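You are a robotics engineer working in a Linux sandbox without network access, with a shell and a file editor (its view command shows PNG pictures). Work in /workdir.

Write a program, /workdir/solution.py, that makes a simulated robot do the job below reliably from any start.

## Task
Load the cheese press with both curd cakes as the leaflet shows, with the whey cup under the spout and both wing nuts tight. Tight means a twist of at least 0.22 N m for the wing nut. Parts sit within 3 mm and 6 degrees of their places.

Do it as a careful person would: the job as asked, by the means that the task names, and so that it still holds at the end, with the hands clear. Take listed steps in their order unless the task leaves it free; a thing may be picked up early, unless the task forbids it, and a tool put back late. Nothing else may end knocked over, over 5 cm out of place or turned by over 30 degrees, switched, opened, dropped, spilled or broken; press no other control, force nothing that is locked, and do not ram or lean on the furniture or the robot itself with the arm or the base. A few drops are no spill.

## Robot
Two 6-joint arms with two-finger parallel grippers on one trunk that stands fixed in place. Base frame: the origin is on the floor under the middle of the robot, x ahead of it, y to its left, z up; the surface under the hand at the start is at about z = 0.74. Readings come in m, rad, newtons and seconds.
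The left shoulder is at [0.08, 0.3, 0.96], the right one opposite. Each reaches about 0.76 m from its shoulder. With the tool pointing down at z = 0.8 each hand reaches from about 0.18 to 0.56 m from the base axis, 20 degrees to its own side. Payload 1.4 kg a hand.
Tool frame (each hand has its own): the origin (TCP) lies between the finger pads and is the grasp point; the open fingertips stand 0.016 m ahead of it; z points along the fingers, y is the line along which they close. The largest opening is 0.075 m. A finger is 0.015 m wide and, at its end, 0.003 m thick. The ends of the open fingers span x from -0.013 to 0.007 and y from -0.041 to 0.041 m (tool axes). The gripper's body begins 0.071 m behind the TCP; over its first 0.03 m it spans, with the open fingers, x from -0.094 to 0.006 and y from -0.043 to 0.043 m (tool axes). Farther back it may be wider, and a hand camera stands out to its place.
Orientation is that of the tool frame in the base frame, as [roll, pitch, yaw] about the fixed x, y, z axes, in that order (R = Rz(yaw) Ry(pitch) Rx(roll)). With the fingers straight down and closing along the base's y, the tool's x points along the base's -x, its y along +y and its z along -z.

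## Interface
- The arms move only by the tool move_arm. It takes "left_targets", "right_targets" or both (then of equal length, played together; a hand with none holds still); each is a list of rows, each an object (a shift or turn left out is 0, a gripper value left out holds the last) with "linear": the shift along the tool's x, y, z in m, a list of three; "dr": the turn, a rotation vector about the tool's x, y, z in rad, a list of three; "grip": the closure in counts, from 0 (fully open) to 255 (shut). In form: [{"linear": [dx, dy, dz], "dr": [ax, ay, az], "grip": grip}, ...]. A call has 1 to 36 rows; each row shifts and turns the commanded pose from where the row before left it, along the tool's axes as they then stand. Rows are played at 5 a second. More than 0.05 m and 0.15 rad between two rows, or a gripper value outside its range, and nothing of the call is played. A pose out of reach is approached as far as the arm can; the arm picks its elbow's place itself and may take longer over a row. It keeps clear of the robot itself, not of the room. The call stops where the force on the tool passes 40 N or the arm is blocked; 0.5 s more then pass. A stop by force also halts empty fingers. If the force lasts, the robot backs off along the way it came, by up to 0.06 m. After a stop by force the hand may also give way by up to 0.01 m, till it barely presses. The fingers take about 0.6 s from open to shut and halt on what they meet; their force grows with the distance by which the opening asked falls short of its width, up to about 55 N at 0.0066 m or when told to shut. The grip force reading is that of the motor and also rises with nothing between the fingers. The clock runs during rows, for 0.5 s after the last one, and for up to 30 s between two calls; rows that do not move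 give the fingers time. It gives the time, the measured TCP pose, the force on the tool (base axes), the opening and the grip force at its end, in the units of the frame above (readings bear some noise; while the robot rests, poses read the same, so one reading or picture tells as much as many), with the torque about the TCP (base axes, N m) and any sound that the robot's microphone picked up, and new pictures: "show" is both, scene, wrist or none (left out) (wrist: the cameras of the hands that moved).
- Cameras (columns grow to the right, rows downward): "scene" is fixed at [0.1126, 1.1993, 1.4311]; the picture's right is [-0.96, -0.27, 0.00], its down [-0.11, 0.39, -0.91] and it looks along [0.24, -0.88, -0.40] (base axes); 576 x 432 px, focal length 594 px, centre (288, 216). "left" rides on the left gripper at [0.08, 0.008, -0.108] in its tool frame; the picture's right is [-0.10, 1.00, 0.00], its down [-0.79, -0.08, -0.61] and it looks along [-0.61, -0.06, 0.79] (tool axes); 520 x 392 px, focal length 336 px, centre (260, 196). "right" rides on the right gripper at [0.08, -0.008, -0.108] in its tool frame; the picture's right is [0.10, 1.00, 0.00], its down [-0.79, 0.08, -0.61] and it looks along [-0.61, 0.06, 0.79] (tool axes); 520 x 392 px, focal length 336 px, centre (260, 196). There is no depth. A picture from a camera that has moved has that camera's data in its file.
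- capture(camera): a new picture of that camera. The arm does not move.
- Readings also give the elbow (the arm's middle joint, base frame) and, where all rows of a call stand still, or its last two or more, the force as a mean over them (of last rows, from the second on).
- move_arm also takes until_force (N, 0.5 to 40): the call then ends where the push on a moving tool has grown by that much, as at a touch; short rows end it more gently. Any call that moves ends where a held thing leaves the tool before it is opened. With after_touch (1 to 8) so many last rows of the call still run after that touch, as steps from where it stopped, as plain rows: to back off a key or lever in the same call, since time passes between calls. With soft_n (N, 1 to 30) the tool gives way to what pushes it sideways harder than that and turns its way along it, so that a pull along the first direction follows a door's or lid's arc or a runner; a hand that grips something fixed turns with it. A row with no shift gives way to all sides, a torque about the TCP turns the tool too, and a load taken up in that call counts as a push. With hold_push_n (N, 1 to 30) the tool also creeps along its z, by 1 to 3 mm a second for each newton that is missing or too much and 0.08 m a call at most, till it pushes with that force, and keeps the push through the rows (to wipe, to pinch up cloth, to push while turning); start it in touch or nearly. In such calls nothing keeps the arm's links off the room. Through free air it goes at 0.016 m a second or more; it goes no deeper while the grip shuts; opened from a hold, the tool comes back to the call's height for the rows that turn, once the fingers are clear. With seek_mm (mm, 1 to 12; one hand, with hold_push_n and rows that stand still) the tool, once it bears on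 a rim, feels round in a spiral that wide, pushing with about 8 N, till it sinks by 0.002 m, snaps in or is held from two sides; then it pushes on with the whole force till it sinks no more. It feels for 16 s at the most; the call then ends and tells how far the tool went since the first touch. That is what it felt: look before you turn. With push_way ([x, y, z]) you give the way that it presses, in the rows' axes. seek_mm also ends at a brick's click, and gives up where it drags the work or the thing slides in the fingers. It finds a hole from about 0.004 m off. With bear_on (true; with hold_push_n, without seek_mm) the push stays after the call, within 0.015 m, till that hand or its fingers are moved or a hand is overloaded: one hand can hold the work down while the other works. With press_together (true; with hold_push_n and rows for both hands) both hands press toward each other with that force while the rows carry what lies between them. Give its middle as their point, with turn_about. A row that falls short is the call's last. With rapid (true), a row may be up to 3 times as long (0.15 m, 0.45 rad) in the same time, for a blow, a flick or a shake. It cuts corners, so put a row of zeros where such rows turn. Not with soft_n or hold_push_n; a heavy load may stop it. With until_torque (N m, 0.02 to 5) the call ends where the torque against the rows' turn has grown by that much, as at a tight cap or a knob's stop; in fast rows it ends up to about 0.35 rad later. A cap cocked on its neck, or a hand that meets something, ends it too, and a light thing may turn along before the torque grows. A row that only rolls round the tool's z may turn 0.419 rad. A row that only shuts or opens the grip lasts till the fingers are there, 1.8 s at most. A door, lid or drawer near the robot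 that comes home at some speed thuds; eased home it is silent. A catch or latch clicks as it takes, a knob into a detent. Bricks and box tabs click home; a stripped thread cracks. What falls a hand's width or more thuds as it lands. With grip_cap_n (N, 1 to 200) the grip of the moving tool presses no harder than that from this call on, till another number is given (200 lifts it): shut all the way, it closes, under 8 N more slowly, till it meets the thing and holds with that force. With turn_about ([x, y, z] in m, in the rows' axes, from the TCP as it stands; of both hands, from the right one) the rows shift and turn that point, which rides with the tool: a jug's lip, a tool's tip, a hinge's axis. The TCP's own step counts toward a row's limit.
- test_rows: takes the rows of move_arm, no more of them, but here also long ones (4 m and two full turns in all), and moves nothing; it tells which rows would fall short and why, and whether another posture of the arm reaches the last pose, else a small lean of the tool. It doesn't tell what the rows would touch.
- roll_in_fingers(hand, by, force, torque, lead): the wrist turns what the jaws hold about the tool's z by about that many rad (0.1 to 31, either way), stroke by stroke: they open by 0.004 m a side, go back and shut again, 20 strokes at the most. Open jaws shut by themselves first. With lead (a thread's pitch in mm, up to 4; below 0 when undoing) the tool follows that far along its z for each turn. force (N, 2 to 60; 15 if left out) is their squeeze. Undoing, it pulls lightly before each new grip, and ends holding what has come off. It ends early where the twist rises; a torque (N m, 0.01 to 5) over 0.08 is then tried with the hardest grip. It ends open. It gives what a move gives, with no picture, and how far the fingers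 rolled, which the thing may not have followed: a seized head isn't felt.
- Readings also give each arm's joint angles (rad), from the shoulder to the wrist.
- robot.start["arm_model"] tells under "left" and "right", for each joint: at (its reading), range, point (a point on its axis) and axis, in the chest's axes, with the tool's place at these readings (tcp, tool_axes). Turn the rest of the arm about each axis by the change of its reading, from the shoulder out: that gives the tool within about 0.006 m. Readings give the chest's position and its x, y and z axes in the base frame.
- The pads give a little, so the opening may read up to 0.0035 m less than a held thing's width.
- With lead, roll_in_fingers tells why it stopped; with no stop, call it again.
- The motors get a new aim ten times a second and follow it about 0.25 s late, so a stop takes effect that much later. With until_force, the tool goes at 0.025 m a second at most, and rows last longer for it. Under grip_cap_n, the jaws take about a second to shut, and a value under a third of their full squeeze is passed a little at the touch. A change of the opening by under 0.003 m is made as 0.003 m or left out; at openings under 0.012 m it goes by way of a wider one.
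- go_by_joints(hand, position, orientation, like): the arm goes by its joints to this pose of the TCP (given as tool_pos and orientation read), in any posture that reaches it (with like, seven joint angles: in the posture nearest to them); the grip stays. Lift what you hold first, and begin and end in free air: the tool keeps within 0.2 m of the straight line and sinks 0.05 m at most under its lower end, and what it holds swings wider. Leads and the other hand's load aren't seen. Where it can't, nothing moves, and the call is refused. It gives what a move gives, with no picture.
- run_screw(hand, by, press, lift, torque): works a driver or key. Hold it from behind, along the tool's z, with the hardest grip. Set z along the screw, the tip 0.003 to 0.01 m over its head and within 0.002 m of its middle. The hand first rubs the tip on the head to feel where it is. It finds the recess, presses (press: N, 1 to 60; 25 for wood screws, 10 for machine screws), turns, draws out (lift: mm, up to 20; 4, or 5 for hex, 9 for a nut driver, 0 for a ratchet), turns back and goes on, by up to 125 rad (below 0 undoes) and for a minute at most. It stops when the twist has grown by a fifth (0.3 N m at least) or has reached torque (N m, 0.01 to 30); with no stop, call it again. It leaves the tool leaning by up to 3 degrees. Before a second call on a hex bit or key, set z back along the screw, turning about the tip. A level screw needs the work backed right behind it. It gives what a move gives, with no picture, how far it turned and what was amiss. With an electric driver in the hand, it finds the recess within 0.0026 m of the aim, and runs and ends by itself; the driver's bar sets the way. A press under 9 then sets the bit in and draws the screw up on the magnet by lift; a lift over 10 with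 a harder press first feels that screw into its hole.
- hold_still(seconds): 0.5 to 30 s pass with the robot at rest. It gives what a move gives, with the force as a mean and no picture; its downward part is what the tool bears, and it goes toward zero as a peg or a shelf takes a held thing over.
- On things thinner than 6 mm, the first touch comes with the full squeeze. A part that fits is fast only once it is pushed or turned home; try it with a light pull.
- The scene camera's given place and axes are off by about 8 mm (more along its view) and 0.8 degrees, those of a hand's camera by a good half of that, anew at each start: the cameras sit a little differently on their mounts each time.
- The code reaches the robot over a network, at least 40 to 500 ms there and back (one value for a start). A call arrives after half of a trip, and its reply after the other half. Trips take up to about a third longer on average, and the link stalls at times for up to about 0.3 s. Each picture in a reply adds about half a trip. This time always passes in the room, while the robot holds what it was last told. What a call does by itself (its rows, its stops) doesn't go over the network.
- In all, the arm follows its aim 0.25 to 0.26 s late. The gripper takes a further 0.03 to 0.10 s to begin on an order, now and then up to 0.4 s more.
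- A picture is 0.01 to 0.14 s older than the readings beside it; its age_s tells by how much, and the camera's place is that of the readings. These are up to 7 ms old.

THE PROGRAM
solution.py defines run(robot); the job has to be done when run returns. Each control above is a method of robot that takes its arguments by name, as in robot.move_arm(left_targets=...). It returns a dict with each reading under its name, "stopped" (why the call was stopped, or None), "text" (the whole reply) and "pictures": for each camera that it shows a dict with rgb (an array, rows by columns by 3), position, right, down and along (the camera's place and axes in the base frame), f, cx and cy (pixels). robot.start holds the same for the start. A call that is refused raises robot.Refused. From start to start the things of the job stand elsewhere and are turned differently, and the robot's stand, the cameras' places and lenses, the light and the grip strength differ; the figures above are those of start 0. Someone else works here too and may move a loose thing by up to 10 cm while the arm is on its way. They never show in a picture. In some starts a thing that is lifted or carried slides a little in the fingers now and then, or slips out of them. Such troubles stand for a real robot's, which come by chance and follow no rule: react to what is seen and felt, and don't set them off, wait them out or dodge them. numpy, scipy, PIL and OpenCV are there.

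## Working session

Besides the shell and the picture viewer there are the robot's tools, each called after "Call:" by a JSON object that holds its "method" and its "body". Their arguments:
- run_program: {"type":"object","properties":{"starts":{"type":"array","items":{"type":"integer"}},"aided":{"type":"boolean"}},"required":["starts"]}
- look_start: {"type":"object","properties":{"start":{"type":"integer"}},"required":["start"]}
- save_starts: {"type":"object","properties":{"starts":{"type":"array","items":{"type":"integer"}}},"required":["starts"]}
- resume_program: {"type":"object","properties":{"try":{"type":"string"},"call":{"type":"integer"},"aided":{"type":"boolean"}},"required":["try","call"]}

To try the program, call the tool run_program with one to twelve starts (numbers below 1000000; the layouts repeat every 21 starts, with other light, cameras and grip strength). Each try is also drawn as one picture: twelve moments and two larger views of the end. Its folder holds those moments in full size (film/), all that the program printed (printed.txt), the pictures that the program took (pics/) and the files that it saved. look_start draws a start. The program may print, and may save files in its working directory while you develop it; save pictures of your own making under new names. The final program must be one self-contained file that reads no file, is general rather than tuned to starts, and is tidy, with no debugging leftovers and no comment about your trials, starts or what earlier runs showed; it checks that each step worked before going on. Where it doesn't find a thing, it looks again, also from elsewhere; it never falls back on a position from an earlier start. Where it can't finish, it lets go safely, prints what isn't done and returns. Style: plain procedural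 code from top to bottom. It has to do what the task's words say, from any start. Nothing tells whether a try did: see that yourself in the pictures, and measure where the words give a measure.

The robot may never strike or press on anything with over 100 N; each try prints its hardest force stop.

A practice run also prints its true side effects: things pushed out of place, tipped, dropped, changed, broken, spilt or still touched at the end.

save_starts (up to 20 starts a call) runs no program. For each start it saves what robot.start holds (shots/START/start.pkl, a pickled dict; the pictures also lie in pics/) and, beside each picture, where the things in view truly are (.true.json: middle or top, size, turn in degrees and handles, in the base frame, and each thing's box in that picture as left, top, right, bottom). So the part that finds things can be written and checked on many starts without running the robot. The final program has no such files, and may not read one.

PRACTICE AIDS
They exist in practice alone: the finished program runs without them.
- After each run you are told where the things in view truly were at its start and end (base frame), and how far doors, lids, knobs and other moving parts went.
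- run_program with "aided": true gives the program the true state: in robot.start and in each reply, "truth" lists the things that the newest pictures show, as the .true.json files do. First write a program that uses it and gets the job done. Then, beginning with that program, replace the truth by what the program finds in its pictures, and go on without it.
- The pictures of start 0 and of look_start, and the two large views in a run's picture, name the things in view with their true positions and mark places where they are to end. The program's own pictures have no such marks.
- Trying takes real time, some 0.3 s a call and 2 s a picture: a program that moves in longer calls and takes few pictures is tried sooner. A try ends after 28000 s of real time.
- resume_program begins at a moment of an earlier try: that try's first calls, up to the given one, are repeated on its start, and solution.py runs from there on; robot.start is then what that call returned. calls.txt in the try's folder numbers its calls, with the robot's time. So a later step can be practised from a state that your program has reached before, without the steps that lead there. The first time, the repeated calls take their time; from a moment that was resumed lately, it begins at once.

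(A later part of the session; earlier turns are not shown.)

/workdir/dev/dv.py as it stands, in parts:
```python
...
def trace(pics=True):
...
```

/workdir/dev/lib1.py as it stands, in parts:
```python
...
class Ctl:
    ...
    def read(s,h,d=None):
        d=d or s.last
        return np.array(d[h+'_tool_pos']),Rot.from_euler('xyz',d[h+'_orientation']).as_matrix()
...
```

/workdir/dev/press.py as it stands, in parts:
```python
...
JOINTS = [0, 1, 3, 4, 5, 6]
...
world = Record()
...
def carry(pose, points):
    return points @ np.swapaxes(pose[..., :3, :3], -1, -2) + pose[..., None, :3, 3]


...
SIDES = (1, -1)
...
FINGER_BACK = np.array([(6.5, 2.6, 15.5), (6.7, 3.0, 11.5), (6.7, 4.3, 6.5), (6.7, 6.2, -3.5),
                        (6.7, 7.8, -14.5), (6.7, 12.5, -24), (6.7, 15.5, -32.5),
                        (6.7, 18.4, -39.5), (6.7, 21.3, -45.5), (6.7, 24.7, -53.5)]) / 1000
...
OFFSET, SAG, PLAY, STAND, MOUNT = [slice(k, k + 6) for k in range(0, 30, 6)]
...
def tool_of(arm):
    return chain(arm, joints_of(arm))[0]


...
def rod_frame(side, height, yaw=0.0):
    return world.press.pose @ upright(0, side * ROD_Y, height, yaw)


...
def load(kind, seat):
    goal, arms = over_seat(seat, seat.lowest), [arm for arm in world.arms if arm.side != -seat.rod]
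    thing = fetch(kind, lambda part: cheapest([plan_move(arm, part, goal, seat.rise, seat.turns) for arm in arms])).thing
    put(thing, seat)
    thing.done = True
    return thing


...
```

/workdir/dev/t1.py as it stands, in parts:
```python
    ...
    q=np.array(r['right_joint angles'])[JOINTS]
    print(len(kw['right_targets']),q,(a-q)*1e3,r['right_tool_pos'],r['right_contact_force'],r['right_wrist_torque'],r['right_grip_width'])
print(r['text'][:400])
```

```bash
cd /workdir/runs/033_start56; ls; ls ov | tail -32 | tr '\n' ' '; tail -25 trace.txt | cut -c1-200; cat printed.txt | tail; cat ../../dev/mont.py ../../dev/crop.py
```

```text
calls.txt
ck_00.pkl
ck_01.pkl
ck_02.pkl
ck_03.pkl
ck_04.pkl
ck_05.pkl
ck_06.pkl
ck_07.pkl
ck_08.pkl
ck_09.pkl
ck_10.pkl
ck_11.pkl
ck_12.pkl
film
film.png
log.pkl
ov
pics
printed.txt
solution.py
trace.txt
0545_l.jpg 0551_l.jpg 0557_l.jpg 0563_l.jpg 0569_l.jpg 0575_l.jpg 0581_l.jpg 0587_l.jpg 0593_l.jpg 0599_l.jpg 0605_l.jpg 0610_r.jpg 0612_r.jpg 0618_r.jpg 0647_r.jpg 0652_l.jpg 0654_l.jpg 0665_l.jpg 0676_l.jpg 0687_l.jpg 0689_l.jpg 0694_r.jpg 0698_r.jpg 0727_r.jpg 0732_l.jpg 0734_l.jpg 0740_l.jpg 0751_l.jpg 0774_l.jpg 0779_r.jpg 0781_r.jpg 0810_r.jpg [757 t=1786 w=2184]  twist 0.59 0.0177 23.2
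[766 t=1809 w=2234]  twist 0.89 0.0309 27.8
[767 t=1810 w=2237]  grip (0, 39.199999999999996) -> 0.0309 40.5
[771 t=1818 w=2250]  twist 1.14 0.0309 39.8
[772 t=1820 w=2255]  grip (0.06,) -> 0.0598 0.0
[774 t=1825 w=2259]  STROKE l True -0.0006 nut est [597.3  99.4 935.3] yaw -33.0 tilt 0.0 | true [588. 100. 934.] yaw -33.0 tilt 1
[775 t=1829 w=2262]  SCREW (1,) True
[777 t=1835 w=2266]  grip (0.06,) -> 0.0595 0.1
[779 t=1839 w=2270]  look r pre0.79 mou0.69 mou0.85 bar0.69 nut0.88 nut0.79
[783 t=1853 w=2291]  grip (0, 15) -> 0.0326 11.4
[787 t=1861 w=2308]  twist 0.28 0.0326 10.5
[788 t=1862 w=2311]  grip (0, 21.0) -> 0.0323 19.6
[792 t=1870 w=2327]  twist 0.3 0.0323 19.3
[793 t=1871 w=2331]  grip (0, 29.4) -> 0.0323 30.4
[797 t=1879 w=2347]  twist 0.33 0.032 30.3
[798 t=1880 w=2350]  grip (0, 41.16) -> 0.032 40.4
[802 t=1887 w=2366]  twist 0.37 0.032 40.0
[803 t=1889 w=2369]  grip (0, 57.62399999999999) -> 0.032 50.6
[807 t=1896 w=2385]  twist 0.52 0.032 50.4
[808 t=1898 w=2387]  grip (0.06,) -> 0.0598 0.1
[810 t=1903 w=2396]  STROKE r True 0.0064 nut est [ 598.4 -100.8  942.7] yaw 137.3 tilt 0.0 | true [ 588. -100.  943.] yaw 134.0 tilt 0
[811 t=1908 w=2400]  SCREW (-1,) False
[811 t=1908 w=2400] CHECKPOINT 12
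[811 t=1908 w=2400] ALL DONE
[812 t=1912 w=2403]  END cpu 161 MB 339
Mishap: the cake is not where it was.
Mishap: the fingers missed the cake.
Mishap: the left arm stopped in row 5 (left hand): the force on the tool passed its limit at 43 N (the readings are from after the stop); the commanded pose is now the measured one.
[811 t=1908 w=2400] ALL DONE
import sys
from PIL import Image, ImageDraw
def mont(files,out,cols,scale=1.0,labels=None):
    ims=[Image.open(f).convert('RGB') if isinstance(f,str) else Image.fromarray(f) for f in files]
    w=int(max(i.width for i in ims)*scale);h=int(max(i.height for i in ims)*scale)
    rows=(len(ims)+cols-1)//cols
    M=Image.new('RGB',(w*cols,h*rows))
    for k,i in enumerate(ims):
        i=i.resize((int(i.width*scale),int(i.height*scale)),Image.LANCZOS)
        d=ImageDraw.Draw(i); d.text((3,3),labels[k] if labels else (files[k][-30:] if isinstance(files[k],str) else str(k)),fill=(255,255,0))
        M.paste(i,((k%cols)*w,(k//cols)*h))
    M.save(out)
if __name__=='__main__':
    mont(sys.argv[4:],sys.argv[1],int(sys.argv[2]),float(sys.argv[3]))
import sys
from PIL import Image
import numpy as np
from mont import mont
# crop.py cols x0 y0 x1 y1 scale files   (box in 2x overlay pixels)
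c=int(sys.argv[1]);b=tuple(map(int,sys.argv[2:6]));s=float(sys.argv[6]);F=sys.argv[7:]
ims=[]
for f in F:
    a=np.array(Image.open(f).convert('RGB').crop(b)).astype(float);ims.append((255*(a/255)**.7).astype(np.uint8)[::-1,::-1].copy())
mont(ims,'/workdir/dev/m.png',c,s,[f[-22:] for f in F])
```

```bash
cd /workdir/runs/033_start56; python3 ../../dev/mont.py ../../dev/m.png 2 0.75 ov/0612_r.jpg ov/0647_r.jpg ov/0810_r.jpg $(ls film/* | tail -1); ls film
```

```text
00_0s.png
01_58s.png
02_118s.png
03_201s.png
04_316s.png
05_440s.png
06_673s.png
07_880s.png
08_1096s.png
09_1356s.png
10_1588s.png
11_1913s.png
```

View /workdir/dev/m.png

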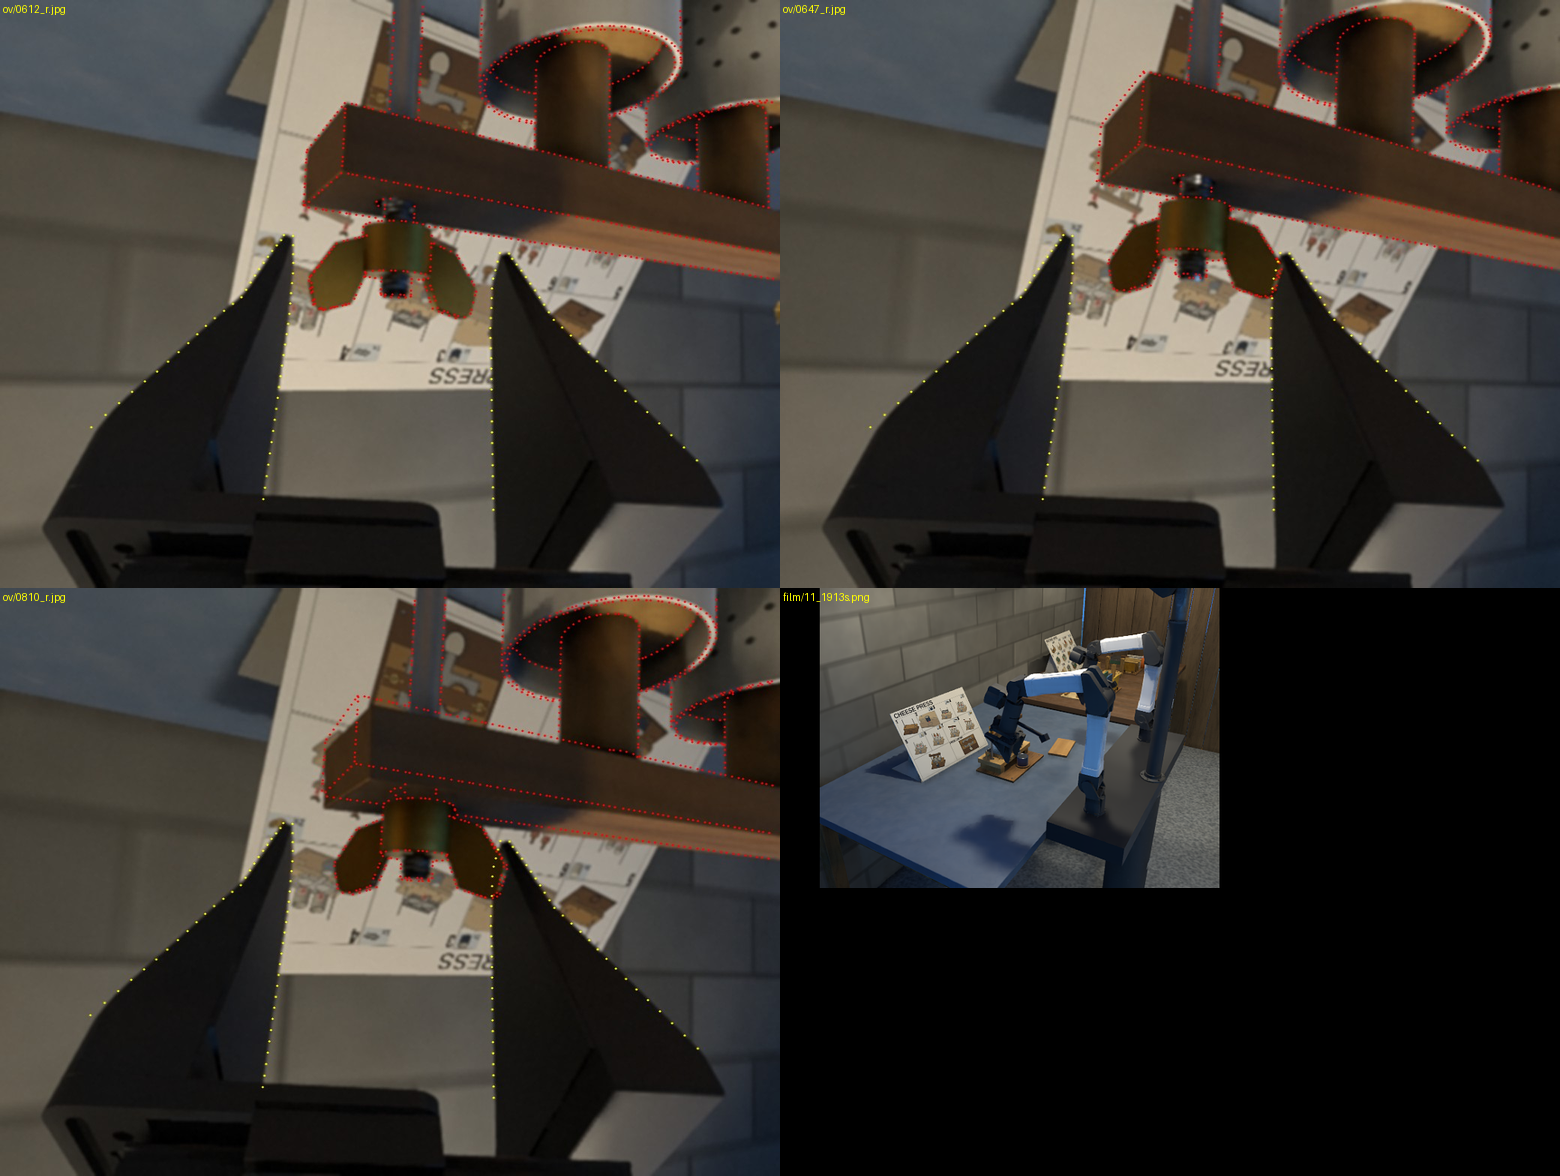

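```bash
cd /workdir/dev; cat > t_tips.py <<'E'
from dv import *
run=sys.argv[1];d='/workdir/runs/'+run
log=pickle.load(open(d+'/log.pkl','rb'));ck=pickle.load(open(d+'/ck_11.pkl','rb'));world.__dict__.update(ck)
for n in range(ck['calls'],len(log)):
    m,kw,r=log[n]
    for arm in world.arms:
        rows=kw.get(arm.name+'_targets')
        if rows and (rows[0].get('grip')==255 or len(sys.argv)>2):
            arm.q=np.array(r[arm.name+'_joint angles'])[JOINTS];arm.errors[PLAY]=0
            T=inv(rod_frame(arm.side,0.185))@tool_of(arm);o=r[arm.name+'_grip_width']
            tips=carry(T,np.array([FINGER_BACK[0]*(1,0,1)+(0,s*o/2,0) for s in SIDES]))
            print(n,arm.name[0],rows[0].get('grip'),kw.get('grip_cap_n'),'open',o,'head %.0f lean %.0f roll %.1f'%(np.degrees(np.arctan2(T[1,2],T[0,2])),np.degrees(np.arccos(-T[2,2])),np.degrees(np.arcsin(T[2,1]))),'tips z',(tips[:,2]*1e3).round(1),'mid',(tips.mean(0)[:2]*1e3).round(1),'F',r[arm.name+'_contact_force'],'q',arm.q)
E
python3 t_tips.py 033_start56 | cut -c1-190; sed -n '/CHECKPOINT 11/,$p' ../runs/033_start37/trace.txt | grep -E "STROKE|twist|SCREW" | cut -c1-130 | tail -42
```

```text
523 l 255 15 open 0.0156 head 27 lean 78 roll 0.2 tips z [12.  11.9] mid [19.1  9.1] F [0.6, 0.7, -1.0] q [ 0.59  0.69  1.56 -0.24  2.61  0.41]
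529 l 255 15 open 0.0156 head 47 lean 78 roll -0.3 tips z [12.8 12.9] mid [15.3 14.2] F [0.1, 1.7, 0.3] q [0.62 0.98 0.9  0.73 2.9  1.04]
535 l 255 15 open 0.0156 head 47 lean 78 roll 0.0 tips z [14. 14.] mid [14.8 15.4] F [2.0, -2.2, 0.1] q [0.62 0.98 0.89 0.73 2.9  1.04]
541 l 255 15 open 0.0156 head 46 lean 78 roll -0.6 tips z [13.3 13.5] mid [14.6 15.1] F [2.1, -2.1, 0.9] q [0.62 0.97 0.91 0.72 2.89 1.05]
547 l 255 15 open 0.0156 head 47 lean 78 roll -0.1 tips z [9.5 9.5] mid [15.  15.3] F [2.1, -2.1, 0.3] q [0.62 0.98 0.9  0.72 2.9  1.04]
553 l 255 15 open 0.0156 head 46 lean 78 roll -0.8 tips z [14.4 14.6] mid [14.9 14.1] F [-0.5, 0.9, -0.1] q [0.62 0.97 0.91 0.72 2.9  1.04]
559 l 255 15 open 0.0156 head -4 lean 78 roll -0.7 tips z [ 9.9 10.1] mid [21.7 -1.5] F [1.2, 0.1, 0.6] q [ 0.46  0.53  1.9  -0.62  1.96  0.14]
565 l 255 15 open 0.0156 head 47 lean 77 roll -1.2 tips z [12.8 13.1] mid [14.9 15.3] F [2.9, -2.6, 1.0] q [0.62 1.   0.84 0.81 2.9  1.11]
571 l 255 15 open 0.0153 head 47 lean 78 roll -0.6 tips z [11.7 11.8] mid [15.5 15.5] F [-1.2, 2.8, 0.3] q [0.62 1.02 0.81 0.83 2.9  1.11]
577 l 255 15 open 0.0156 head -7 lean 78 roll -0.6 tips z [7.9 8.1] mid [20.  -3.3] F [0.8, 0.0, 0.3] q [ 0.45  0.53  1.93 -0.64  1.9   0.12]
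583 l 255 15 open 0.0065 head 47 lean 78 roll -1.1 tips z [14.  14.2] mid [15.3 15.8] F [1.3, -0.4, 0.9] q [0.62 1.   0.85 0.79 2.91 1.09]
589 l 255 15 open 0.0156 head 47 lean 78 roll 0.1 tips z [10. 10.] mid [15.4 15.5] F [1.8, -0.9, 0.1] q [0.62 0.98 0.9  0.72 2.9  1.03]
595 l 255 15 open 0.0156 head 47 lean 78 roll 0.2 tips z [7.3 7.3] mid [14.9 14. ] F [0.9, 0.1, 0.3] q [0.62 1.   0.88 0.75 2.9  1.06]
601 l 255 15 open 0.0156 head 47 lean 78 roll -0.2 tips z [5.9 5.9] mid [14.3 14.3] F [2.0, -1.3, -0.9] q [0.62 0.99 0.9  0.73 2.9  1.06]
614 r 255 15 open 0.016 head 65 lean 78 roll 0.4 tips z [8.2 8.1] mid [ 7.3 15.9] F [-1.3, 0.6, -0.2] q [ 0.12  0.71  1.57 -0.25  0.57 -0.29]
620 r 255 15 open 0.0326 head 87 lean 77 roll 0.5 tips z [-4.3 -4.6] mid [ 2.1 19. ] F [4.8, -1.0, -0.7] q [ 0.09  1.09  0.76  0.84  0.23 -0.99]
625 r 255 21.0 open 0.0323 head 87 lean 77 roll 0.5 tips z [-4.3 -4.6] mid [ 2.1 19. ] F [4.8, -0.2, 0.0] q [ 0.09  1.09  0.76  0.84  0.23 -0.99]
630 r 255 29.4 open 0.032 head 87 lean 77 roll 0.4 tips z [-4.5 -4.7] mid [ 2.6 18.9] F [4.8, -0.5, -0.2] q [ 0.09  1.09  0.76  0.84  0.24 -0.99]
635 r 255 41.16 open 0.032 head 87 lean 77 roll 0.4 tips z [-4.3 -4.6] mid [ 2.1 18.8] F [4.4, -1.3, 0.2] q [ 0.09  1.09  0.77  0.84  0.24 -0.99]
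640 r 255 57.62399999999999 open 0.0316 head 88 lean 77 roll 0.6 tips z [-3.4 -3.7] mid [ 1.2 19.3] F [1.4, 0.4, 0.5] q [ 0.09  1.09  0.76  0.84  0.23 -0.99]
656 l 255 28 open 0.0153 head 47 lean 78 roll -0.5 tips z [ 9.9 10. ] mid [14.8 14.4] F [1.4, -2.4, 0.7] q [0.62 0.98 0.9  0.73 2.9  1.05]
667 l 255 28 open 0.0153 head 47 lean 78 roll -1.0 tips z [7.1 7.4] mid [16.1 16.2] F [2.7, -2.6, 0.3] q [0.62 0.99 0.9  0.73 2.9  1.07]
678 l 255 28 open 0.0054 head 47 lean 78 roll -2.2 tips z [8.  8.3] mid [19.9 20.9] F [2.9, -1.7, 1.0] q [0.61 0.99 0.89 0.74 2.9  1.09]
700 r 255 15 open 0.032 head 88 lean 78 roll 1.5 tips z [ 0.  -0.8] mid [ 1.2 16.6] F [5.2, -1.8, -0.7] q [ 0.08  1.1   0.73  0.87  0.22 -0.99]
705 r 255 21.0 open 0.032 head 88 lean 78 roll 1.5 tips z [-1.  -1.8] mid [ 1.6 16.4] F [4.8, 0.0, 1.3] q [ 0.08  1.1   0.73  0.87  0.22 -0.99]
710 r 255 29.4 open 0.032 head 88 lean 78 roll 1.3 tips z [-0.3 -1.1] mid [ 1.5 16.4] F [3.5, -0.6, 0.5] q [ 0.08  1.1   0.73  0.87  0.22 -0.99]
715 r 255 41.16 open 0.0316 head 88 lean 78 roll 1.3 tips z [-0.3 -1. ] mid [ 1.4 16.4] F [4.1, -1.1, 0.3] q [ 0.08  1.1   0.73  0.87  0.22 -0.99]
720 r 255 57.62399999999999 open 0.0316 head 88 lean 78 roll 1.3 tips z [-0.6 -1.3] mid [ 1.3 16.4] F [3.6, -1.2, -0.5] q [ 0.08  1.1   0.74  0.87  0.22 -0.99]
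736 l 255 28 open 0.0156 head -66 lean 78 roll -0.4 tips z [4.6 4.7] mid [  8.  -17.6] F [-0.6, 0.2, -0.3] q [ 0.14  0.69  1.62 -0.33  0.61 -0.28]
742 l 255 28 open 0.0153 head 47 lean 77 roll -0.7 tips z [6.7 6.9] mid [15.  14.7] F [1.7, -1.2, 1.3] q [0.62 1.   0.87 0.77 2.89 1.08]
753 l 255 28 open 0.0316 head 47 lean 78 roll -0.5 tips z [6.  6.3] mid [15.  15.8] F [-2.7, 0.2, 0.8] q [0.62 0.98 0.92 0.71 2.9  1.05]
767 l 255 39.199999999999996 open 0.0309 head -81 lean 77 roll -0.6 tips z [5.2 5.5] mid [  6.7 -28.9] F [0.9, -4.1, 0.3] q [ 0.13  0.85  1.23  0.2   0.39 -0.61]
783 r 255 15 open 0.0326 head 87 lean 77 roll -0.0 tips z [-4.2 -4.2] mid [ 3.2 17.7] F [1.5, 1.3, -0.1] q [ 0.08  1.09  0.76  0.84  0.24 -1.  ]
788 r 255 21.0 open 0.0323 head 87 lean 77 roll -0.0 tips z [-4.  -3.9] mid [ 3.5 17.6] F [1.4, 0.5, 0.3] q [ 0.08  1.1   0.75  0.85  0.24 -1.  ]
793 r 255 29.4 open 0.0323 head 87 lean 77 roll -0.0 tips z [-3.8 -3.7] mid [ 3.1 17.6] F [2.9, 1.3, -0.3] q [ 0.08  1.09  0.75  0.85  0.24 -1.  ]
798 r 255 41.16 open 0.032 head 87 lean 77 roll -0.0 tips z [-3.8 -3.8] mid [ 3.1 17.6] F [3.2, 1.0, 0.0] q [ 0.08  1.09  0.75  0.85  0.24 -1.  ]
803 r 255 57.62399999999999 open 0.032 head 87 lean 77 roll 0.0 tips z [-3.8 -3.8] mid [ 3.1 17.6] F [2.2, 0.6, 0.0] q [ 0.08  1.09  0.75  0.85  0.24 -1.  ]
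[1279 t=2634 w=3644]  twist 0.21 0.0374 17.4
[1284 t=2642 w=3666]  twist 0.24 0.0334 23.4
[1289 t=2650 w=3686]  twist 0.47 0.0184 5.6
[1294 t=2665 w=3702]  STROKE r False 0.0045 nut est [ 527.1 -104.6  940.9] yaw -45.2 tilt 0.0 | true [ 538. -100.  939.] yaw -45.0
[1301 t=2689 w=3739]  twist -0.29 0.0215 8.9
[1305 t=2698 w=3750]  STROKE r False 0.004 nut est [ 527.2 -104.4  940.5] yaw -63.7 tilt 0.0 | true [ 538. -100.  940.] yaw -64.0 
[1311 t=2714 w=3775]  twist 0.29 0.0256 9.2
[1316 t=2722 w=3792]  twist 0.63 0.0253 19.1
[1321 t=2730 w=3811]  twist 0.73 0.0241 25.7
[1326 t=2739 w=3828]  twist 1.03 0.0203 35.8
[1331 t=2747 w=3847]  twist 0.83 0.0163 34.0
[1336 t=2760 w=3874]  twist 0.07 0.0409 53.9
[1339 t=2767 w=3881]  STROKE r False 0.0041 nut est [ 527.2 -104.4  940.5] yaw 35.9 tilt 0.0 | true [ 538. -100.  939.] yaw -144.0
[1345 t=2782 w=3906]  twist 0.29 0.0256 9.3
[1350 t=2790 w=3924]  twist 0.27 0.0158 20.8
[1355 t=2800 w=3947]  twist 0.64 0.0196 21.3
[1360 t=2809 w=3966]  twist 0.67 0.0167 25.4
[1363 t=2815 w=3973]  STROKE r False 0.0038 nut est [ 527.1 -104.4  940.2] yaw -22.5 tilt 0.0 | true [ 538. -100.  939.] yaw 157.0
[1369 t=2831 w=3998]  twist 0.16 0.0395 12.6
[1374 t=2840 w=4018]  twist 0.28 0.0395 20.9
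[1379 t=2848 w=4039]  twist 0.35 0.0393 26.7
[1384 t=2856 w=4058]  twist 0.24 0.039 41.1
[1389 t=2864 w=4077]  twist 0.66 0.0388 53.0
[1392 t=2870 w=4084]  STROKE r True 0.0037 nut est [ 527.1 -104.3  940.1] yaw 155.8 tilt 0.0 | true [ 538. -100.  939.] yaw 155.0 
[1393 t=2875 w=4086]  SCREW (-1,) True
[1405 t=2902 w=4127]  twist 0.14 0.0414 26.0
[1410 t=2910 w=4147]  twist 0.17 0.0412 31.4
[1415 t=2918 w=4167]  twist 0.2 0.041 52.2
[1418 t=2923 w=4173]  STROKE l False 0.0015 nut est [527.   95.2 937.4] yaw 12.0 tilt 0.0 | true [538. 100. 934.] yaw 17.0 tilt 1
[1424 t=2938 w=4199]  twist 0.35 0.0161 23.9
[1429 t=2948 w=4221]  twist 0.96 0.0312 31.7
[1434 t=2956 w=4240]  twist 0.92 0.0312 32.5
[1439 t=2964 w=4254]  twist 1.32 0.031 52.1
[1442 t=2969 w=4261]  STROKE l True 0.0017 nut est [527.1  95.3 937.6] yaw -26.8 tilt 0.0 | true [538. 100. 934.] yaw 0.0 tilt 1
[1443 t=2974 w=4265]  SCREW (1,) True
[1455 t=3002 w=4298]  twist 0.17 0.0393 13.1
[1460 t=3010 w=4316]  twist 0.21 0.0391 20.9
[1465 t=3018 w=4335]  twist 0.26 0.0391 26.8
[1470 t=3026 w=4353]  twist 0.48 0.039 42.8
[1475 t=3034 w=4371]  twist 0.45 0.0388 52.6
[1478 t=3041 w=4378]  STROKE r True 0.0037 nut est [ 527.2 -104.4  940.2] yaw 157.0 tilt 0.0 | true [ 538. -100.  939.] yaw 156.0 
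[1479 t=3045 w=4381]  SCREW (-1,) False
```

```bash
cd /workdir/runs/033_start37; sed -n '/CHECKPOINT 11/,$p' trace.txt | grep -E "STROKE l|SCREW|UNAL|LOOSEN|look" | cut -c1-140 | head -44
```

```text
[741 t=1288 w=1785]  UNALIGNED l
[743 t=1291 w=1787]  look l pre0.72 mou0.00 fol0.74 bar0.68 nut0.00
[745 t=1294 w=1790]  UNALIGNED l
[747 t=1297 w=1792]  UNALIGNED l
[747 t=1297 w=1792]  LOOSEN bar
[753 t=1320 w=1814]  STROKE l False 0.0076 nut est [529.5  94.6 944.2] yaw -73.7 tilt 0.0 | true [538. 100. 943.] yaw -75.0 tilt 0
[759 t=1338 w=1829]  STROKE l False 0.0076 nut est [528.3  95.1 944. ] yaw 43.0 tilt 0.0 | true [538. 100. 943.] yaw -136.0 tilt 0
[765 t=1359 w=1849]  STROKE l False 0.0074 nut est [527.2  95.4 943.7] yaw -72.2 tilt 0.0 | true [538. 100. 943.] yaw 106.0 tilt 0
[771 t=1384 w=1872]  STROKE l False 0.0072 nut est [526.7  95.5 943.4] yaw -89.2 tilt 0.0 | true [538. 100. 942.] yaw -91.0 tilt 0
[777 t=1403 w=1890]  STROKE l False 0.0069 nut est [526.6  95.7 943.1] yaw 16.6 tilt 0.0 | true [538. 100. 942.] yaw -162.0 tilt 0
[783 t=1422 w=1910]  STROKE l False 0.0067 nut est [526.5  95.7 942.9] yaw -68.7 tilt 0.0 | true [538. 100. 941.] yaw 110.0 tilt 0
[789 t=1445 w=1933]  STROKE l False 0.0065 nut est [526.3  95.6 942.6] yaw -71.9 tilt 0.0 | true [538. 100. 941.] yaw -73.0 tilt 0
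[799 t=1474 w=1960]  STROKE l False 0.0061 nut est [526.3  95.7 942.1] yaw -73.5 tilt 0.0 | true [538. 100. 940.] yaw 105.0 tilt 0
[805 t=1498 w=1981]  STROKE l False 0.0054 nut est [526.3  95.7 941.5] yaw -72.9 tilt 0.0 | true [538. 100. 939.] yaw -74.0 tilt 0
[811 t=1521 w=2001]  STROKE l False 0.0049 nut est [526.4  95.6 941. ] yaw -73.6 tilt 0.0 | true [538. 100. 939.] yaw 105.0 tilt 0
[817 t=1546 w=2022]  STROKE l False 0.0043 nut est [526.4  95.5 940.3] yaw -87.8 tilt 0.0 | true [538. 100. 938.] yaw -90.0 tilt 0
[823 t=1564 w=2037]  STROKE l False 0.0038 nut est [526.6  95.8 939.9] yaw 21.5 tilt 0.0 | true [538. 100. 938.] yaw -157.0 tilt 0
[829 t=1583 w=2057]  STROKE l False 0.0035 nut est [526.5  95.5 939.5] yaw -73.1 tilt 0.0 | true [538. 100. 938.] yaw 105.0 tilt 0
[835 t=1607 w=2078]  STROKE l False 0.003 nut est [526.5  95.6 939. ] yaw -87.8 tilt 0.0 | true [538. 100. 937.] yaw -90.0 tilt 0
[841 t=1632 w=2100]  STROKE l False 0.0023 nut est [526.5  95.6 938.4] yaw -88.0 tilt 0.0 | true [538. 100. 936.] yaw 90.0 tilt 0
[847 t=1655 w=2128]  STROKE l False 0.0019 nut est [526.5  95.5 937.9] yaw -73.3 tilt 0.0 | true [538. 100. 936.] yaw -75.0 tilt 0
[853 t=1679 w=2162]  STROKE l False 0.0017 nut est [526.7  95.4 937.7] yaw -88.4 tilt 0.0 | true [538. 100. 935.] yaw 91.0 tilt 0
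[859 t=1703 w=2193]  STROKE l False 0.0017 nut est [526.6  95.3 937.7] yaw -73.2 tilt 0.0 | true [538. 100. 934.] yaw -75.0 tilt 0
[865 t=1727 w=2226]  UNALIGNED l
[867 t=1730 w=2229]  UNALIGNED l
[867 t=1730 w=2229]  LOOSEN bar
[867 t=1730 w=2230]  STROKE l False 0.0017 nut est [526.7  95.6 937.7] yaw -73.1 tilt 0.0 | true [538. 100. 934.] yaw 105.0 tilt 0
[873 t=1749 w=2254]  UNALIGNED l
[875 t=1752 w=2257]  STROKE l False 0.0017 nut est [526.7  95.8 937.7] yaw -28.4 tilt 0.0 | true [538. 100. 934.] yaw 22.0 tilt 0
[909 t=1813 w=2354]  LOOSEN nut
[909 t=1813 w=2354]  look l pre0.86 mou0.83 fol0.83 bar0.66 nut0.67
[941 t=1875 w=2461]  STROKE l False 0.0015 nut est [526.7  95.7 937.5] yaw -29.5 tilt 0.0 | true [538. 100. 933.] yaw 4.0 tilt 0
[970 t=1932 w=2574]  STROKE l True 0.0015 nut est [526.7  95.6 937.5] yaw -31.3 tilt 0.0 | true [538. 100. 933.] yaw -1.0 tilt 0
[971 t=1936 w=2581]  SCREW (1, 0.0012) True
[975 t=1945 w=2587]  LOOSEN nut
[975 t=1945 w=2587]  look r pre0.79 mou0.75 mou0.95 fol0.95 fol0.94 bar0.00 nut0.65 nut0.00
[983 t=1972 w=2618]  UNALIGNED r
[985 t=1975 w=2621]  UNALIGNED r
[991 t=1999 w=2652]  UNALIGNED r
[993 t=2002 w=2654]  UNALIGNED r
[999 t=2026 w=2680]  UNALIGNED r
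[1001 t=2029 w=2682]  UNALIGNED r
[1007 t=2053 w=2709]  UNALIGNED r
[1009 t=2056 w=2712]  UNALIGNED r
```

```bash
cd /workdir/runs/033_start37; python3 ../../dev/mont.py ../../dev/m.png 2 0.75 ov/0743_l.jpg ov/0789_l.jpg ov/0847_l.jpg ov/0875_l.jpg; grep -E "CHECKPOINT|PUT|TROUBLE" trace.txt | cut -c1-170 | tail -22
```

```text
[278 t=557 w=751]  PUT follower est [530.4 -43.1 882.6] yaw -39.6 tilt 0.4 | true [539. -38. 882.] yaw -148.0 tilt 0
[278 t=557 w=751] CHECKPOINT 08
[405 t=751 w=1077]  TROUBLE the bar does not go over the first rod < insist load_bar thread_bar
[470 t=840 w=1214]  TROUBLE the bar does not go over the first rod < insist load_bar thread_bar
[534 t=928 w=1349]  TROUBLE the bar does not go over the first rod < insist load_bar thread_bar
[603 t=1023 w=1495]  TROUBLE the bar does not go over the first rod < insist load_bar thread_bar
[638 t=1076 w=1573]  PUT bar est [536.3  -6.1 917.6] yaw 90.3 tilt 0.3 | true [538.   0. 917.] yaw 90.0 tilt 0
[638 t=1076 w=1573] CHECKPOINT 09
[644 t=1095 w=1590]  TROUBLE the nut is not where it was < insist load_nut load fetch take sight
[681 t=1163 w=1671]  PUT nut est [ 530.1 -105.   943. ] yaw -60.0 tilt 0.2 | true [ 538. -100.  943.] yaw -60.0 tilt 0
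[681 t=1163 w=1671] CHECKPOINT 10
[737 t=1280 w=1779]  PUT nut est [530.   94.6 943.7] yaw 60.0 tilt 0.2 | true [538. 100. 944.] yaw 60.0 tilt 0
[737 t=1280 w=1779] CHECKPOINT 11
[756 t=1331 w=1822]  TROUBLE the left arm stopped in row 2 (left hand): the held thing left the tool; the commanded pose is now the measured one < insist tighten_nuts scr
[774 t=1397 w=1884]  TROUBLE the left arm stopped in row 7 (left hand): the held thing left the tool; the commanded pose is now the measured one < insist tighten_nuts scr
[820 t=1558 w=2031]  TROUBLE the left arm stopped in row 5 (left hand): the held thing left the tool; the commanded pose is now the measured one < insist tighten_nuts scr
[850 t=1673 w=2155]  TROUBLE the left arm stopped in row 29 (left hand): the held thing left the tool; the commanded pose is now the measured one < insist tighten_nuts sc
[870 t=1743 w=2247]  TROUBLE the left arm stopped in row 6 (left hand): the held thing left the tool; the commanded pose is now the measured one < insist tighten_nuts scr
[904 t=1804 w=2346]  TROUBLE the left nut is not seen on its rod < insist tighten_nuts screw stroke see_nut
[1088 t=2247 w=2960]  TROUBLE the right arm stopped in row 4 (right hand): the held thing left the tool; the commanded pose is now the measured one < insist tighten_nuts 
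[1297 t=2682 w=3725]  TROUBLE the right arm stopped in row 27 (right hand): the held thing left the tool; the commanded pose is now the measured one < insist tighten_nuts
[1479 t=3045 w=4381] CHECKPOINT 12
```

View /workdir/dev/m.png

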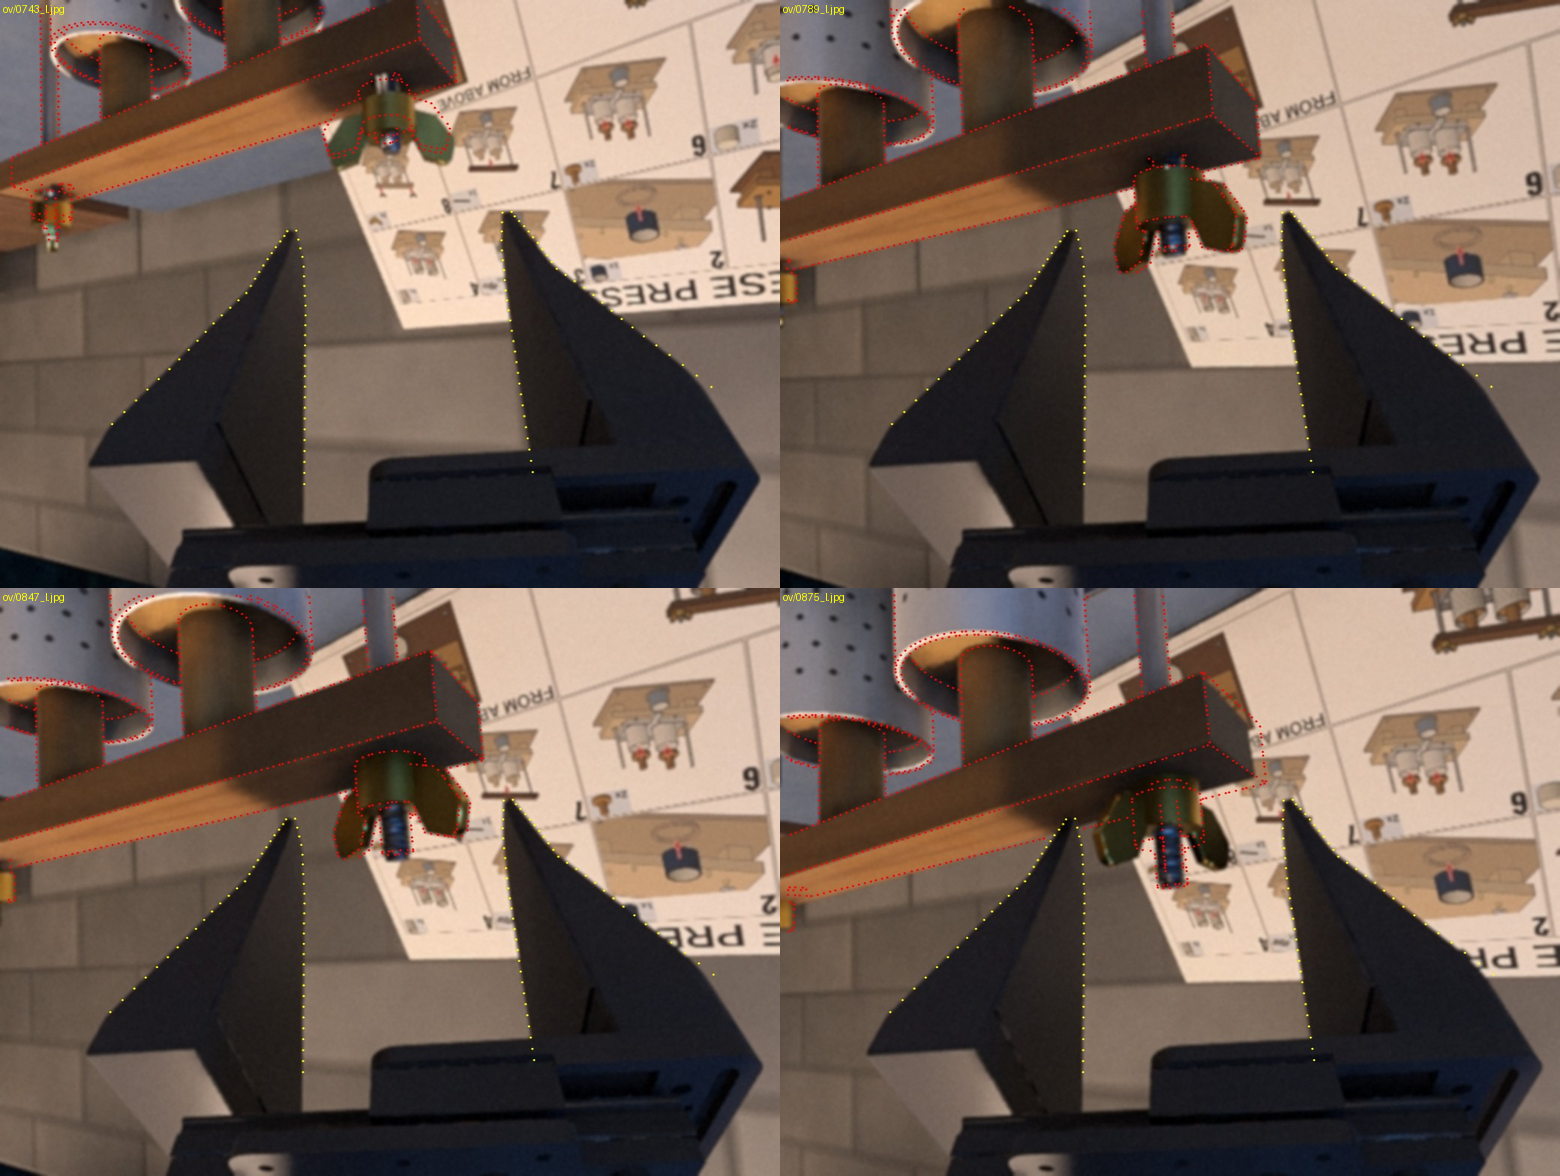

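```bash
cd /workdir/runs; for r in 033_start36 032_start25 033_start34 032_start21; do echo "== $r"; grep -n -m3 -B7 -A5 "left the tool" $r/trace.txt | grep -v "tighten_nuts" | sed 's/ w=[0-9]*//' | cut -c1-230 | head -30; done
```

```text
== 033_start36
76-[132 t=291]  LOOSEN mould
77-[132 t=291]  look l pre0.80 boa0.74 cak0.75 mou0.77 mou0.96 fol0.88 cup0.71
78-[134 t=295]  look l pre0.76 mou0.79 mou1.00 fol0.73 bar0.83 cup0.85
79-[135 t=298]  settle True 1 calls [0.6 0.4 0. ] [ 0. -9.  3.]
80-[136 t=300]  grip (0, 10) -> 0.0589 14.0
81-[138 t=303]  look l pre0.73 cak0.67 mou0.76 fol0.77 bar0.65 cup0.68 mould est [376.4 341.8 798.4] yaw 0.6 tilt 0.9 | true [386. 345. 798.] yaw -116.0 tilt 0
82-[138 t=303]  TAKEN mould est [376.4 341.8 798.4] yaw 0.6 tilt 0.9 | true [386. 345. 798.] yaw -116.0 tilt 0
83:[139 t=308]  TROUBLE the left arm stopped in row 14 (left hand): the held thing left the tool; the commanded pose is now the measured one < insist load_mould load put travel follow play
84-[140 t=310]  grip (0, 10) -> 0.0192 0.0
85-[142 t=313]  look l pre0.94 mou0.00 mou1.00 fol0.99 pan0.76 cup0.78
86-[142 t=313]  search mould [(0.22, 0.04, [400, 36]), (0.2, 0.04, [373, 210]), (0.11, 0.02, [455, 207]), (0.11, 0.02, [392, 179])]
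87-[144 t=317]  look l pre0.91 mou0.00 pan0.78 cup0.86
88-[144 t=317]  search mould [(0.13, 0.03, [463, 156]), (0.16, 0.03, [463, 162]), (0.16, 0.03, [474, 152]), (0.16, 0.03, [436, 162])]
== 032_start25
116-[191 t=368]  look r pre0.67 cak0.93 cak0.95 fol0.97 pan0.85 cup0.90
117-[193 t=371]  look r pre0.69 boa0.00 cak0.94 cak0.94 fol0.88 pan0.85 cup0.96
118-[195 t=375]  settle True 2 calls [-0.4 -0.8  0.3] [ 3. -1.  3.]
119-[196 t=377]  grip (0.049999999999999996, 3) -> 0.0502 0.3
120-[197 t=378]  grip (0, 3) -> 0.0461 2.0
121-[199 t=380]  look r pre0.79 boa0.00 cak0.82 cak0.83 pan0.79 cake est [ 387.7 -131.1  800.9] yaw 0.5 tilt 0.9 | true [ 383. -139.  801.] yaw -112.0 tilt 0
122-[199 t=380]  TAKEN cake est [ 387.7 -131.1  800.9] yaw 0.5 tilt 0.9 | true [ 383. -139.  801.] yaw -112.0 tilt 0
123:[200 t=386]  TROUBLE the right arm stopped in row 18 (right hand): the held thing left the tool; the commanded pose is now the measured one < insist load_cake load put travel follow play
124-[201 t=387]  grip (0, 3) -> 0.0111 0.0
125-[204 t=396]  look l pre0.89 mou0.78 mou0.71 fol0.81 fol0.00 bar0.95 pan0.74 cup0.91
126-[204 t=396]  search cake [(0.0, 0.0, [636, 128]), (0.0, 0.0, [630, -10]), (0.0, 0.0, [639, 116]), (0.0, 0.0, [645, 11])]
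127-[204 t=396]  search cake [(0.0, 0.0, [651, 119]), (0.0, 0.0, [663, 116]), (0.0, 0.0, [663, 2]), (0.0, 0.0, [645, -1])]
128-[206 t=400]  look l pre0.76 mou0.98 mou0.77 pan0.78 cup0.99
== 033_start34
168-[263 t=479]  look r pre0.87 fol1.00 bar0.99 nut0.97
169-[265 t=481]  look r pre0.95 boa0.00 fol0.95 bar1.00 nut0.93
170-[267 t=484]  look r pre0.86 boa0.00 fol0.90 bar0.99 nut0.92
171-[271 t=491]  settle True 4 calls [-0.3  0.3 -0. ] [-9. -5. -4.]
172-[272 t=494]  grip (0, 25) -> 0.0209 22.2
173-[274 t=496]  look r pre0.86 boa1.00 fol0.84 bar0.97 follower est [ 447.6 -219.2  791.8] yaw -0.0 tilt 0.3 | true [ 453. -218.  791.] yaw -101.0 tilt 0
174-[274 t=496]  TAKEN follower est [ 447.6 -219.2  791.8] yaw -0.0 tilt 0.3 | true [ 453. -218.  791.] yaw -101.0 tilt 0
175:[275 t=499]  TROUBLE the right arm stopped in row 6 (right hand): the held thing left the tool; the commanded pose is now the measured one < insist load_follower load put travel follow play
176-[276 t=500]  grip (0, 25) -> 0.0 32.3
177-[278 t=503]  LOOSEN follower
178-[278 t=503]  look r pre0.98 mou1.00 fol0.92 pan0.74 cup0.95
179-[278 t=503]  FOUND follower est [ 461.2 -179.   767. ] yaw 17.7 tilt 0.0 | true [ 467. -179.  767.] yaw -92.0 tilt 0
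180-[278 t=503]  TAKE follower r 0.8 w22 l40 h68 follower est [ 461.2 -179.   767. ] yaw 17.7 tilt 0.0 | true [ 467. -179.  767.] yaw -92.0 tilt 0
--
280-[419 t=752]  TAKE nut l 1.3 w44 l35 h-89 nut est [329.9  -0.9 751.2] yaw -179.8 tilt 0.4 | true [334.  -1. 751.] yaw 1.0 tilt 0
281-[421 t=760]  grip (0.064,) -> 0.0643 0.0
282-[423 t=764]  look l pre0.95 boa0.68 pan0.73 cup0.92 nut0.94
283-[425 t=767]  look l pre0.69 boa0.67 nut0.97
284-[427 t=770]  look l pre0.76 boa0.65 cup0.73 nut0.92
285-[428 t=772]  settle True 1 calls [-0.   0.2 -0.3] [ 1.  4. -0.]
286-[429 t=775]  grip (0, 20) -> 0.0427 15.3
287:[430 t=777]  TROUBLE the left arm stopped in row 8 (left hand): the held thing left the tool; the commanded pose is now the measured one < insist load_nut load fetch take rise follow play
288-[431 t=778]  grip (0, 20) -> 0.0165 0.1
289-[432 t=779]  grip (0.06,) -> 0.0602 0.0
290-[436 t=791]  look r pre0.97 mou0.97 fol0.94 pan0.85 cup1.00 nut0.94
291-[436 t=791]  FOUND nut est [330.8  -2.9 751.1] yaw 179.7 tilt 0.0 | true [335.  -4. 751.] yaw 1.0 tilt 0
292-[436 t=791]  TAKE nut l 1.3 w44 l35 h-90 nut est [330.8  -2.9 751.1] yaw 179.7 tilt 0.0 | true [335.  -4. 751.] yaw 1.0 tilt 0
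== 032_start21
```

```bash
cd /workdir/dev; cat > t_drop.py <<'E'
from dv import *
import glob
for d in sorted(glob.glob('/workdir/runs/03[23]*')):
    try: log=pickle.load(open(d+'/log.pkl','rb'))
    except Exception as e: continue
    T=open(d+'/trace.txt').read()
    end=int(T[:T.index('CHECKPOINT 11')].rsplit('[',1)[1].split()[0]) if 'CHECKPOINT 11' in T else len(log)
    for n,(m,kw,r) in enumerate(log[:end]):
        if r.get('stopped') and 'left the tool' in r['stopped']:
            h='left' if 'left_targets' in kw else 'right'
            print(d[14:],n,'t',r['time'],r['stopped'][:30],'of',len(kw[h+'_targets']),'tcp',r[h+'_tool_pos'],'open',r[h+'_grip_width'],[l for l in r['text'].split('\n') if 'sound' in l.lower() or 'thud' in l][:1])
            tr=[x for x in log[n:n+8] if x[2].get('truth')]
            for x in tr[:2]:
                print('     ',[(t['name'][-8:],t['centre'],t['tilt']) for t in x[2]['truth'] if t['tilt']>5])
E
python3 t_drop.py | cut -c1-260; grep -n "TROUBLE" ../runs/032_start21/trace.txt | head -5 | cut -c1-200;  grep -c . ../runs/032_start21/trace.txt
```

```text
032_start23 428 t 843.8 stopped in row 7 (right hand): of 29 tcp [0.5521, -0.3029, 0.8056] open 0.0109 []
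      []
      []
032_start25 200 t 385.7 stopped in row 18 (right hand) of 19 tcp [0.5349, 0.0829, 0.9438] open 0.0291 []
      [('urd cake', [0.541, 0.092, 0.884], 30)]
      [('urd cake', [0.542, 0.092, 0.883], 28)]
033_start28 206 t 412.3 stopped in row 3 (right hand): of 3 tcp [0.427, -0.2179, 0.7973] open 0.05 []
      []
      []
033_start34 275 t 498.6 stopped in row 6 (right hand): of 19 tcp [0.453, -0.1403, 0.9048] open 0.0 []
      []
      []
033_start34 430 t 776.9 stopped in row 8 (left hand):  of 8 tcp [0.338, 0.0014, 0.7867] open 0.0347 []
      []
      []
033_start36 139 t 308.2 stopped in row 14 (left hand): of 25 tcp [0.4409, 0.1614, 0.9018] open 0.0403 []
      [('se mould', [0.334, 0.318, 0.77], 90)]
      [('se mould', [0.334, 0.318, 0.77], 90)]
360:[543 t=910 w=1403]  TROUBLE the nut is not where it was < insist load_nut load put line_up sight
366:[553 t=930 w=1427]  TROUBLE the nut is not where it was < insist empty_hands set_down sight
379:[595 t=1010 w=1507]  TROUBLE the nut cannot be found < insist find_again
391:[636 t=1088 w=1581]  TROUBLE the nut cannot be found < insist find_again
403:[677 t=1165 w=1662]  TROUBLE the nut cannot be found < insist find_again
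444
```

```bash
cd /workdir/runs; for r in 033_start2[89] 033_start3[0-4] 032_start2[2367]; do echo "== $r"; grep -B4 "STROKE . True" $r/trace.txt | grep -E "twist|STROKE" | sed 's/.*\]  twist/tw/; s/.*STROKE \(.\) True \([-0-9.]*\) nut est \[[^]]* \([0-9.]*\) *\] yaw \([-0-9.]*\).*true \[.* \([0-9.]*\)\] yaw.*/=> \1 gap \2 z \3 true \5 yaw \4;/' | tr '\n' ' ' | sed 's/; /\n/g'; done
```

```text
== 033_start28
tw 1.2 0.0236 42.8 tw 1.2 0.0167 37.6 tw 1.85 0.0268 51.1 => r gap -0.0 z 936.7 true 935. yaw 81.3
tw 0.34 0.0367 49.4 tw 0.38 0.0365 48.2 => l gap 0.0007 z 937.4 true 936. yaw 102.7
tw 1.43 0.0229 47.7 tw 1.45 0.0227 46.3 => r gap -0.0001 z 936.6 true 935. yaw 81.4
== 033_start29
== 033_start30
tw 0.42 0.0375 51.1 tw 0.43 0.0375 51.0 => r gap -0.0001 z 936.7 true 936. yaw 153.2
tw 0.75 0.0393 52.0 tw 0.78 0.0393 52.3 => l gap -0.0002 z 936.9 true 936. yaw 111.5
tw 1.23 0.0183 33.3 tw 1.2 0.018 31.5 tw 1.11 0.0324 35.1 => r gap 0.0004 z 937.2 true 936. yaw 90.9
tw 0.35 0.0396 31.5 tw 0.47 0.0393 52.3 => l gap 0.0001 z 937.1 true 936. yaw 111.7
== 033_start31
tw 0.93 0.032 30.1 tw 1.36 0.0318 52.2 => r gap -0.0008 z 936.6 true 934. yaw 17.2
tw 0.11 0.0394 31.3 tw 1.7 0.0226 52.8 => l gap 0.0009 z 937.8 true 936. yaw 79.7
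tw 1.56 0.0231 49.7 tw 1.58 0.023 48.5 => r gap -0.0011 z 936.2 true 934. yaw 16.9
== 033_start32
tw 1.36 0.0213 40.7 tw 1.38 0.0213 39.5 => r gap 0.0007 z 937.5 true 935. yaw 124.4
tw 0.62 0.0374 50.7 tw 0.65 0.0374 49.6 => l gap 0.0009 z 937.5 true 936. yaw 105.7
== 033_start33
tw 0.39 0.0352 49.2 tw 0.35 0.035 48.5 => r gap 0.0006 z  true 935. yaw 145.8
tw 1.44 0.0194 47.4 tw 1.34 0.0169 36.1 tw 1.0 0.0295 49.3 => l gap 0.0009 z 937.3 true 936. yaw 41.8
tw 0.46 0.035 39.6 tw 0.47 0.0344 49.3 => r gap 0.0007 z 937.1 true 936. yaw 144.5
== 033_start34
tw 1.26 0.0282 53.8 tw 1.41 0.0279 51.0 tw 1.69 0.0279 51.5 => r gap -0.0002 z 936.4 true 935. yaw 83.1
tw 0.32 0.0374 34.4 tw 0.37 0.0371 56.0 => l gap 0.0003 z  true 936. yaw 104.9
== 032_start22
tw 0.45 0.038 32.9 tw 0.76 0.038 54.7 => r gap -0.0006 z 936.1 true 935. yaw 153.4
tw 0.36 0.0385 32.4 tw 0.39 0.0385 54.1 => l gap 0.0011 z 937.8 true 937. yaw 105.9
== 032_start23
[671 t=1611 w=2113]  STROKE r False -0.0006 nut est [536.6 -48.5 935.8] yaw -22.8 tilt 0.0 | true [538. -50. 935.] yaw 156.0 tilt 0 tw 1.26 0.0224 31.3 => r gap -0.0013 z  true 934. yaw 26.6
tw 0.11 0.0371 48.9 tw 0.86 0.022 48.5 tw 1.69 0.022 48.8 => l gap 0.001 z 937.7 true 936. yaw 79.2
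tw 0.89 0.0234 27.0 tw 1.18 0.0231 38.7 => r gap -0.0005 z 935.7 true 934. yaw 26.4
== 032_start26
tw 0.33 0.0374 39.3 tw 0.36 0.0372 49.8 => r gap 0.0002 z 936.4 true 936. yaw 150.5
tw 0.37 0.0382 41.1 tw 0.47 0.0382 51.0 => l gap 0.0008 z 937.2 true 936. yaw 114.2
tw 0.61 0.0377 40.0 tw 0.66 0.0374 49.9 => r gap 0.0008 z  true 936. yaw 150.4
== 032_start27
tw 0.42 0.0383 33.5 tw 0.44 0.0381 55.4 => r gap 0.0004 z 936.2 true 936. yaw 152.5
tw 0.39 0.0394 33.7 tw 0.63 0.0392 55.9 => l gap 0.0003 z 936.3 true 936. yaw 113.0
tw 0.52 0.0383 33.9 tw 0.76 0.0381 55.0 => r gap 0.0003 z 936.2 true 936. yaw 153.8
```

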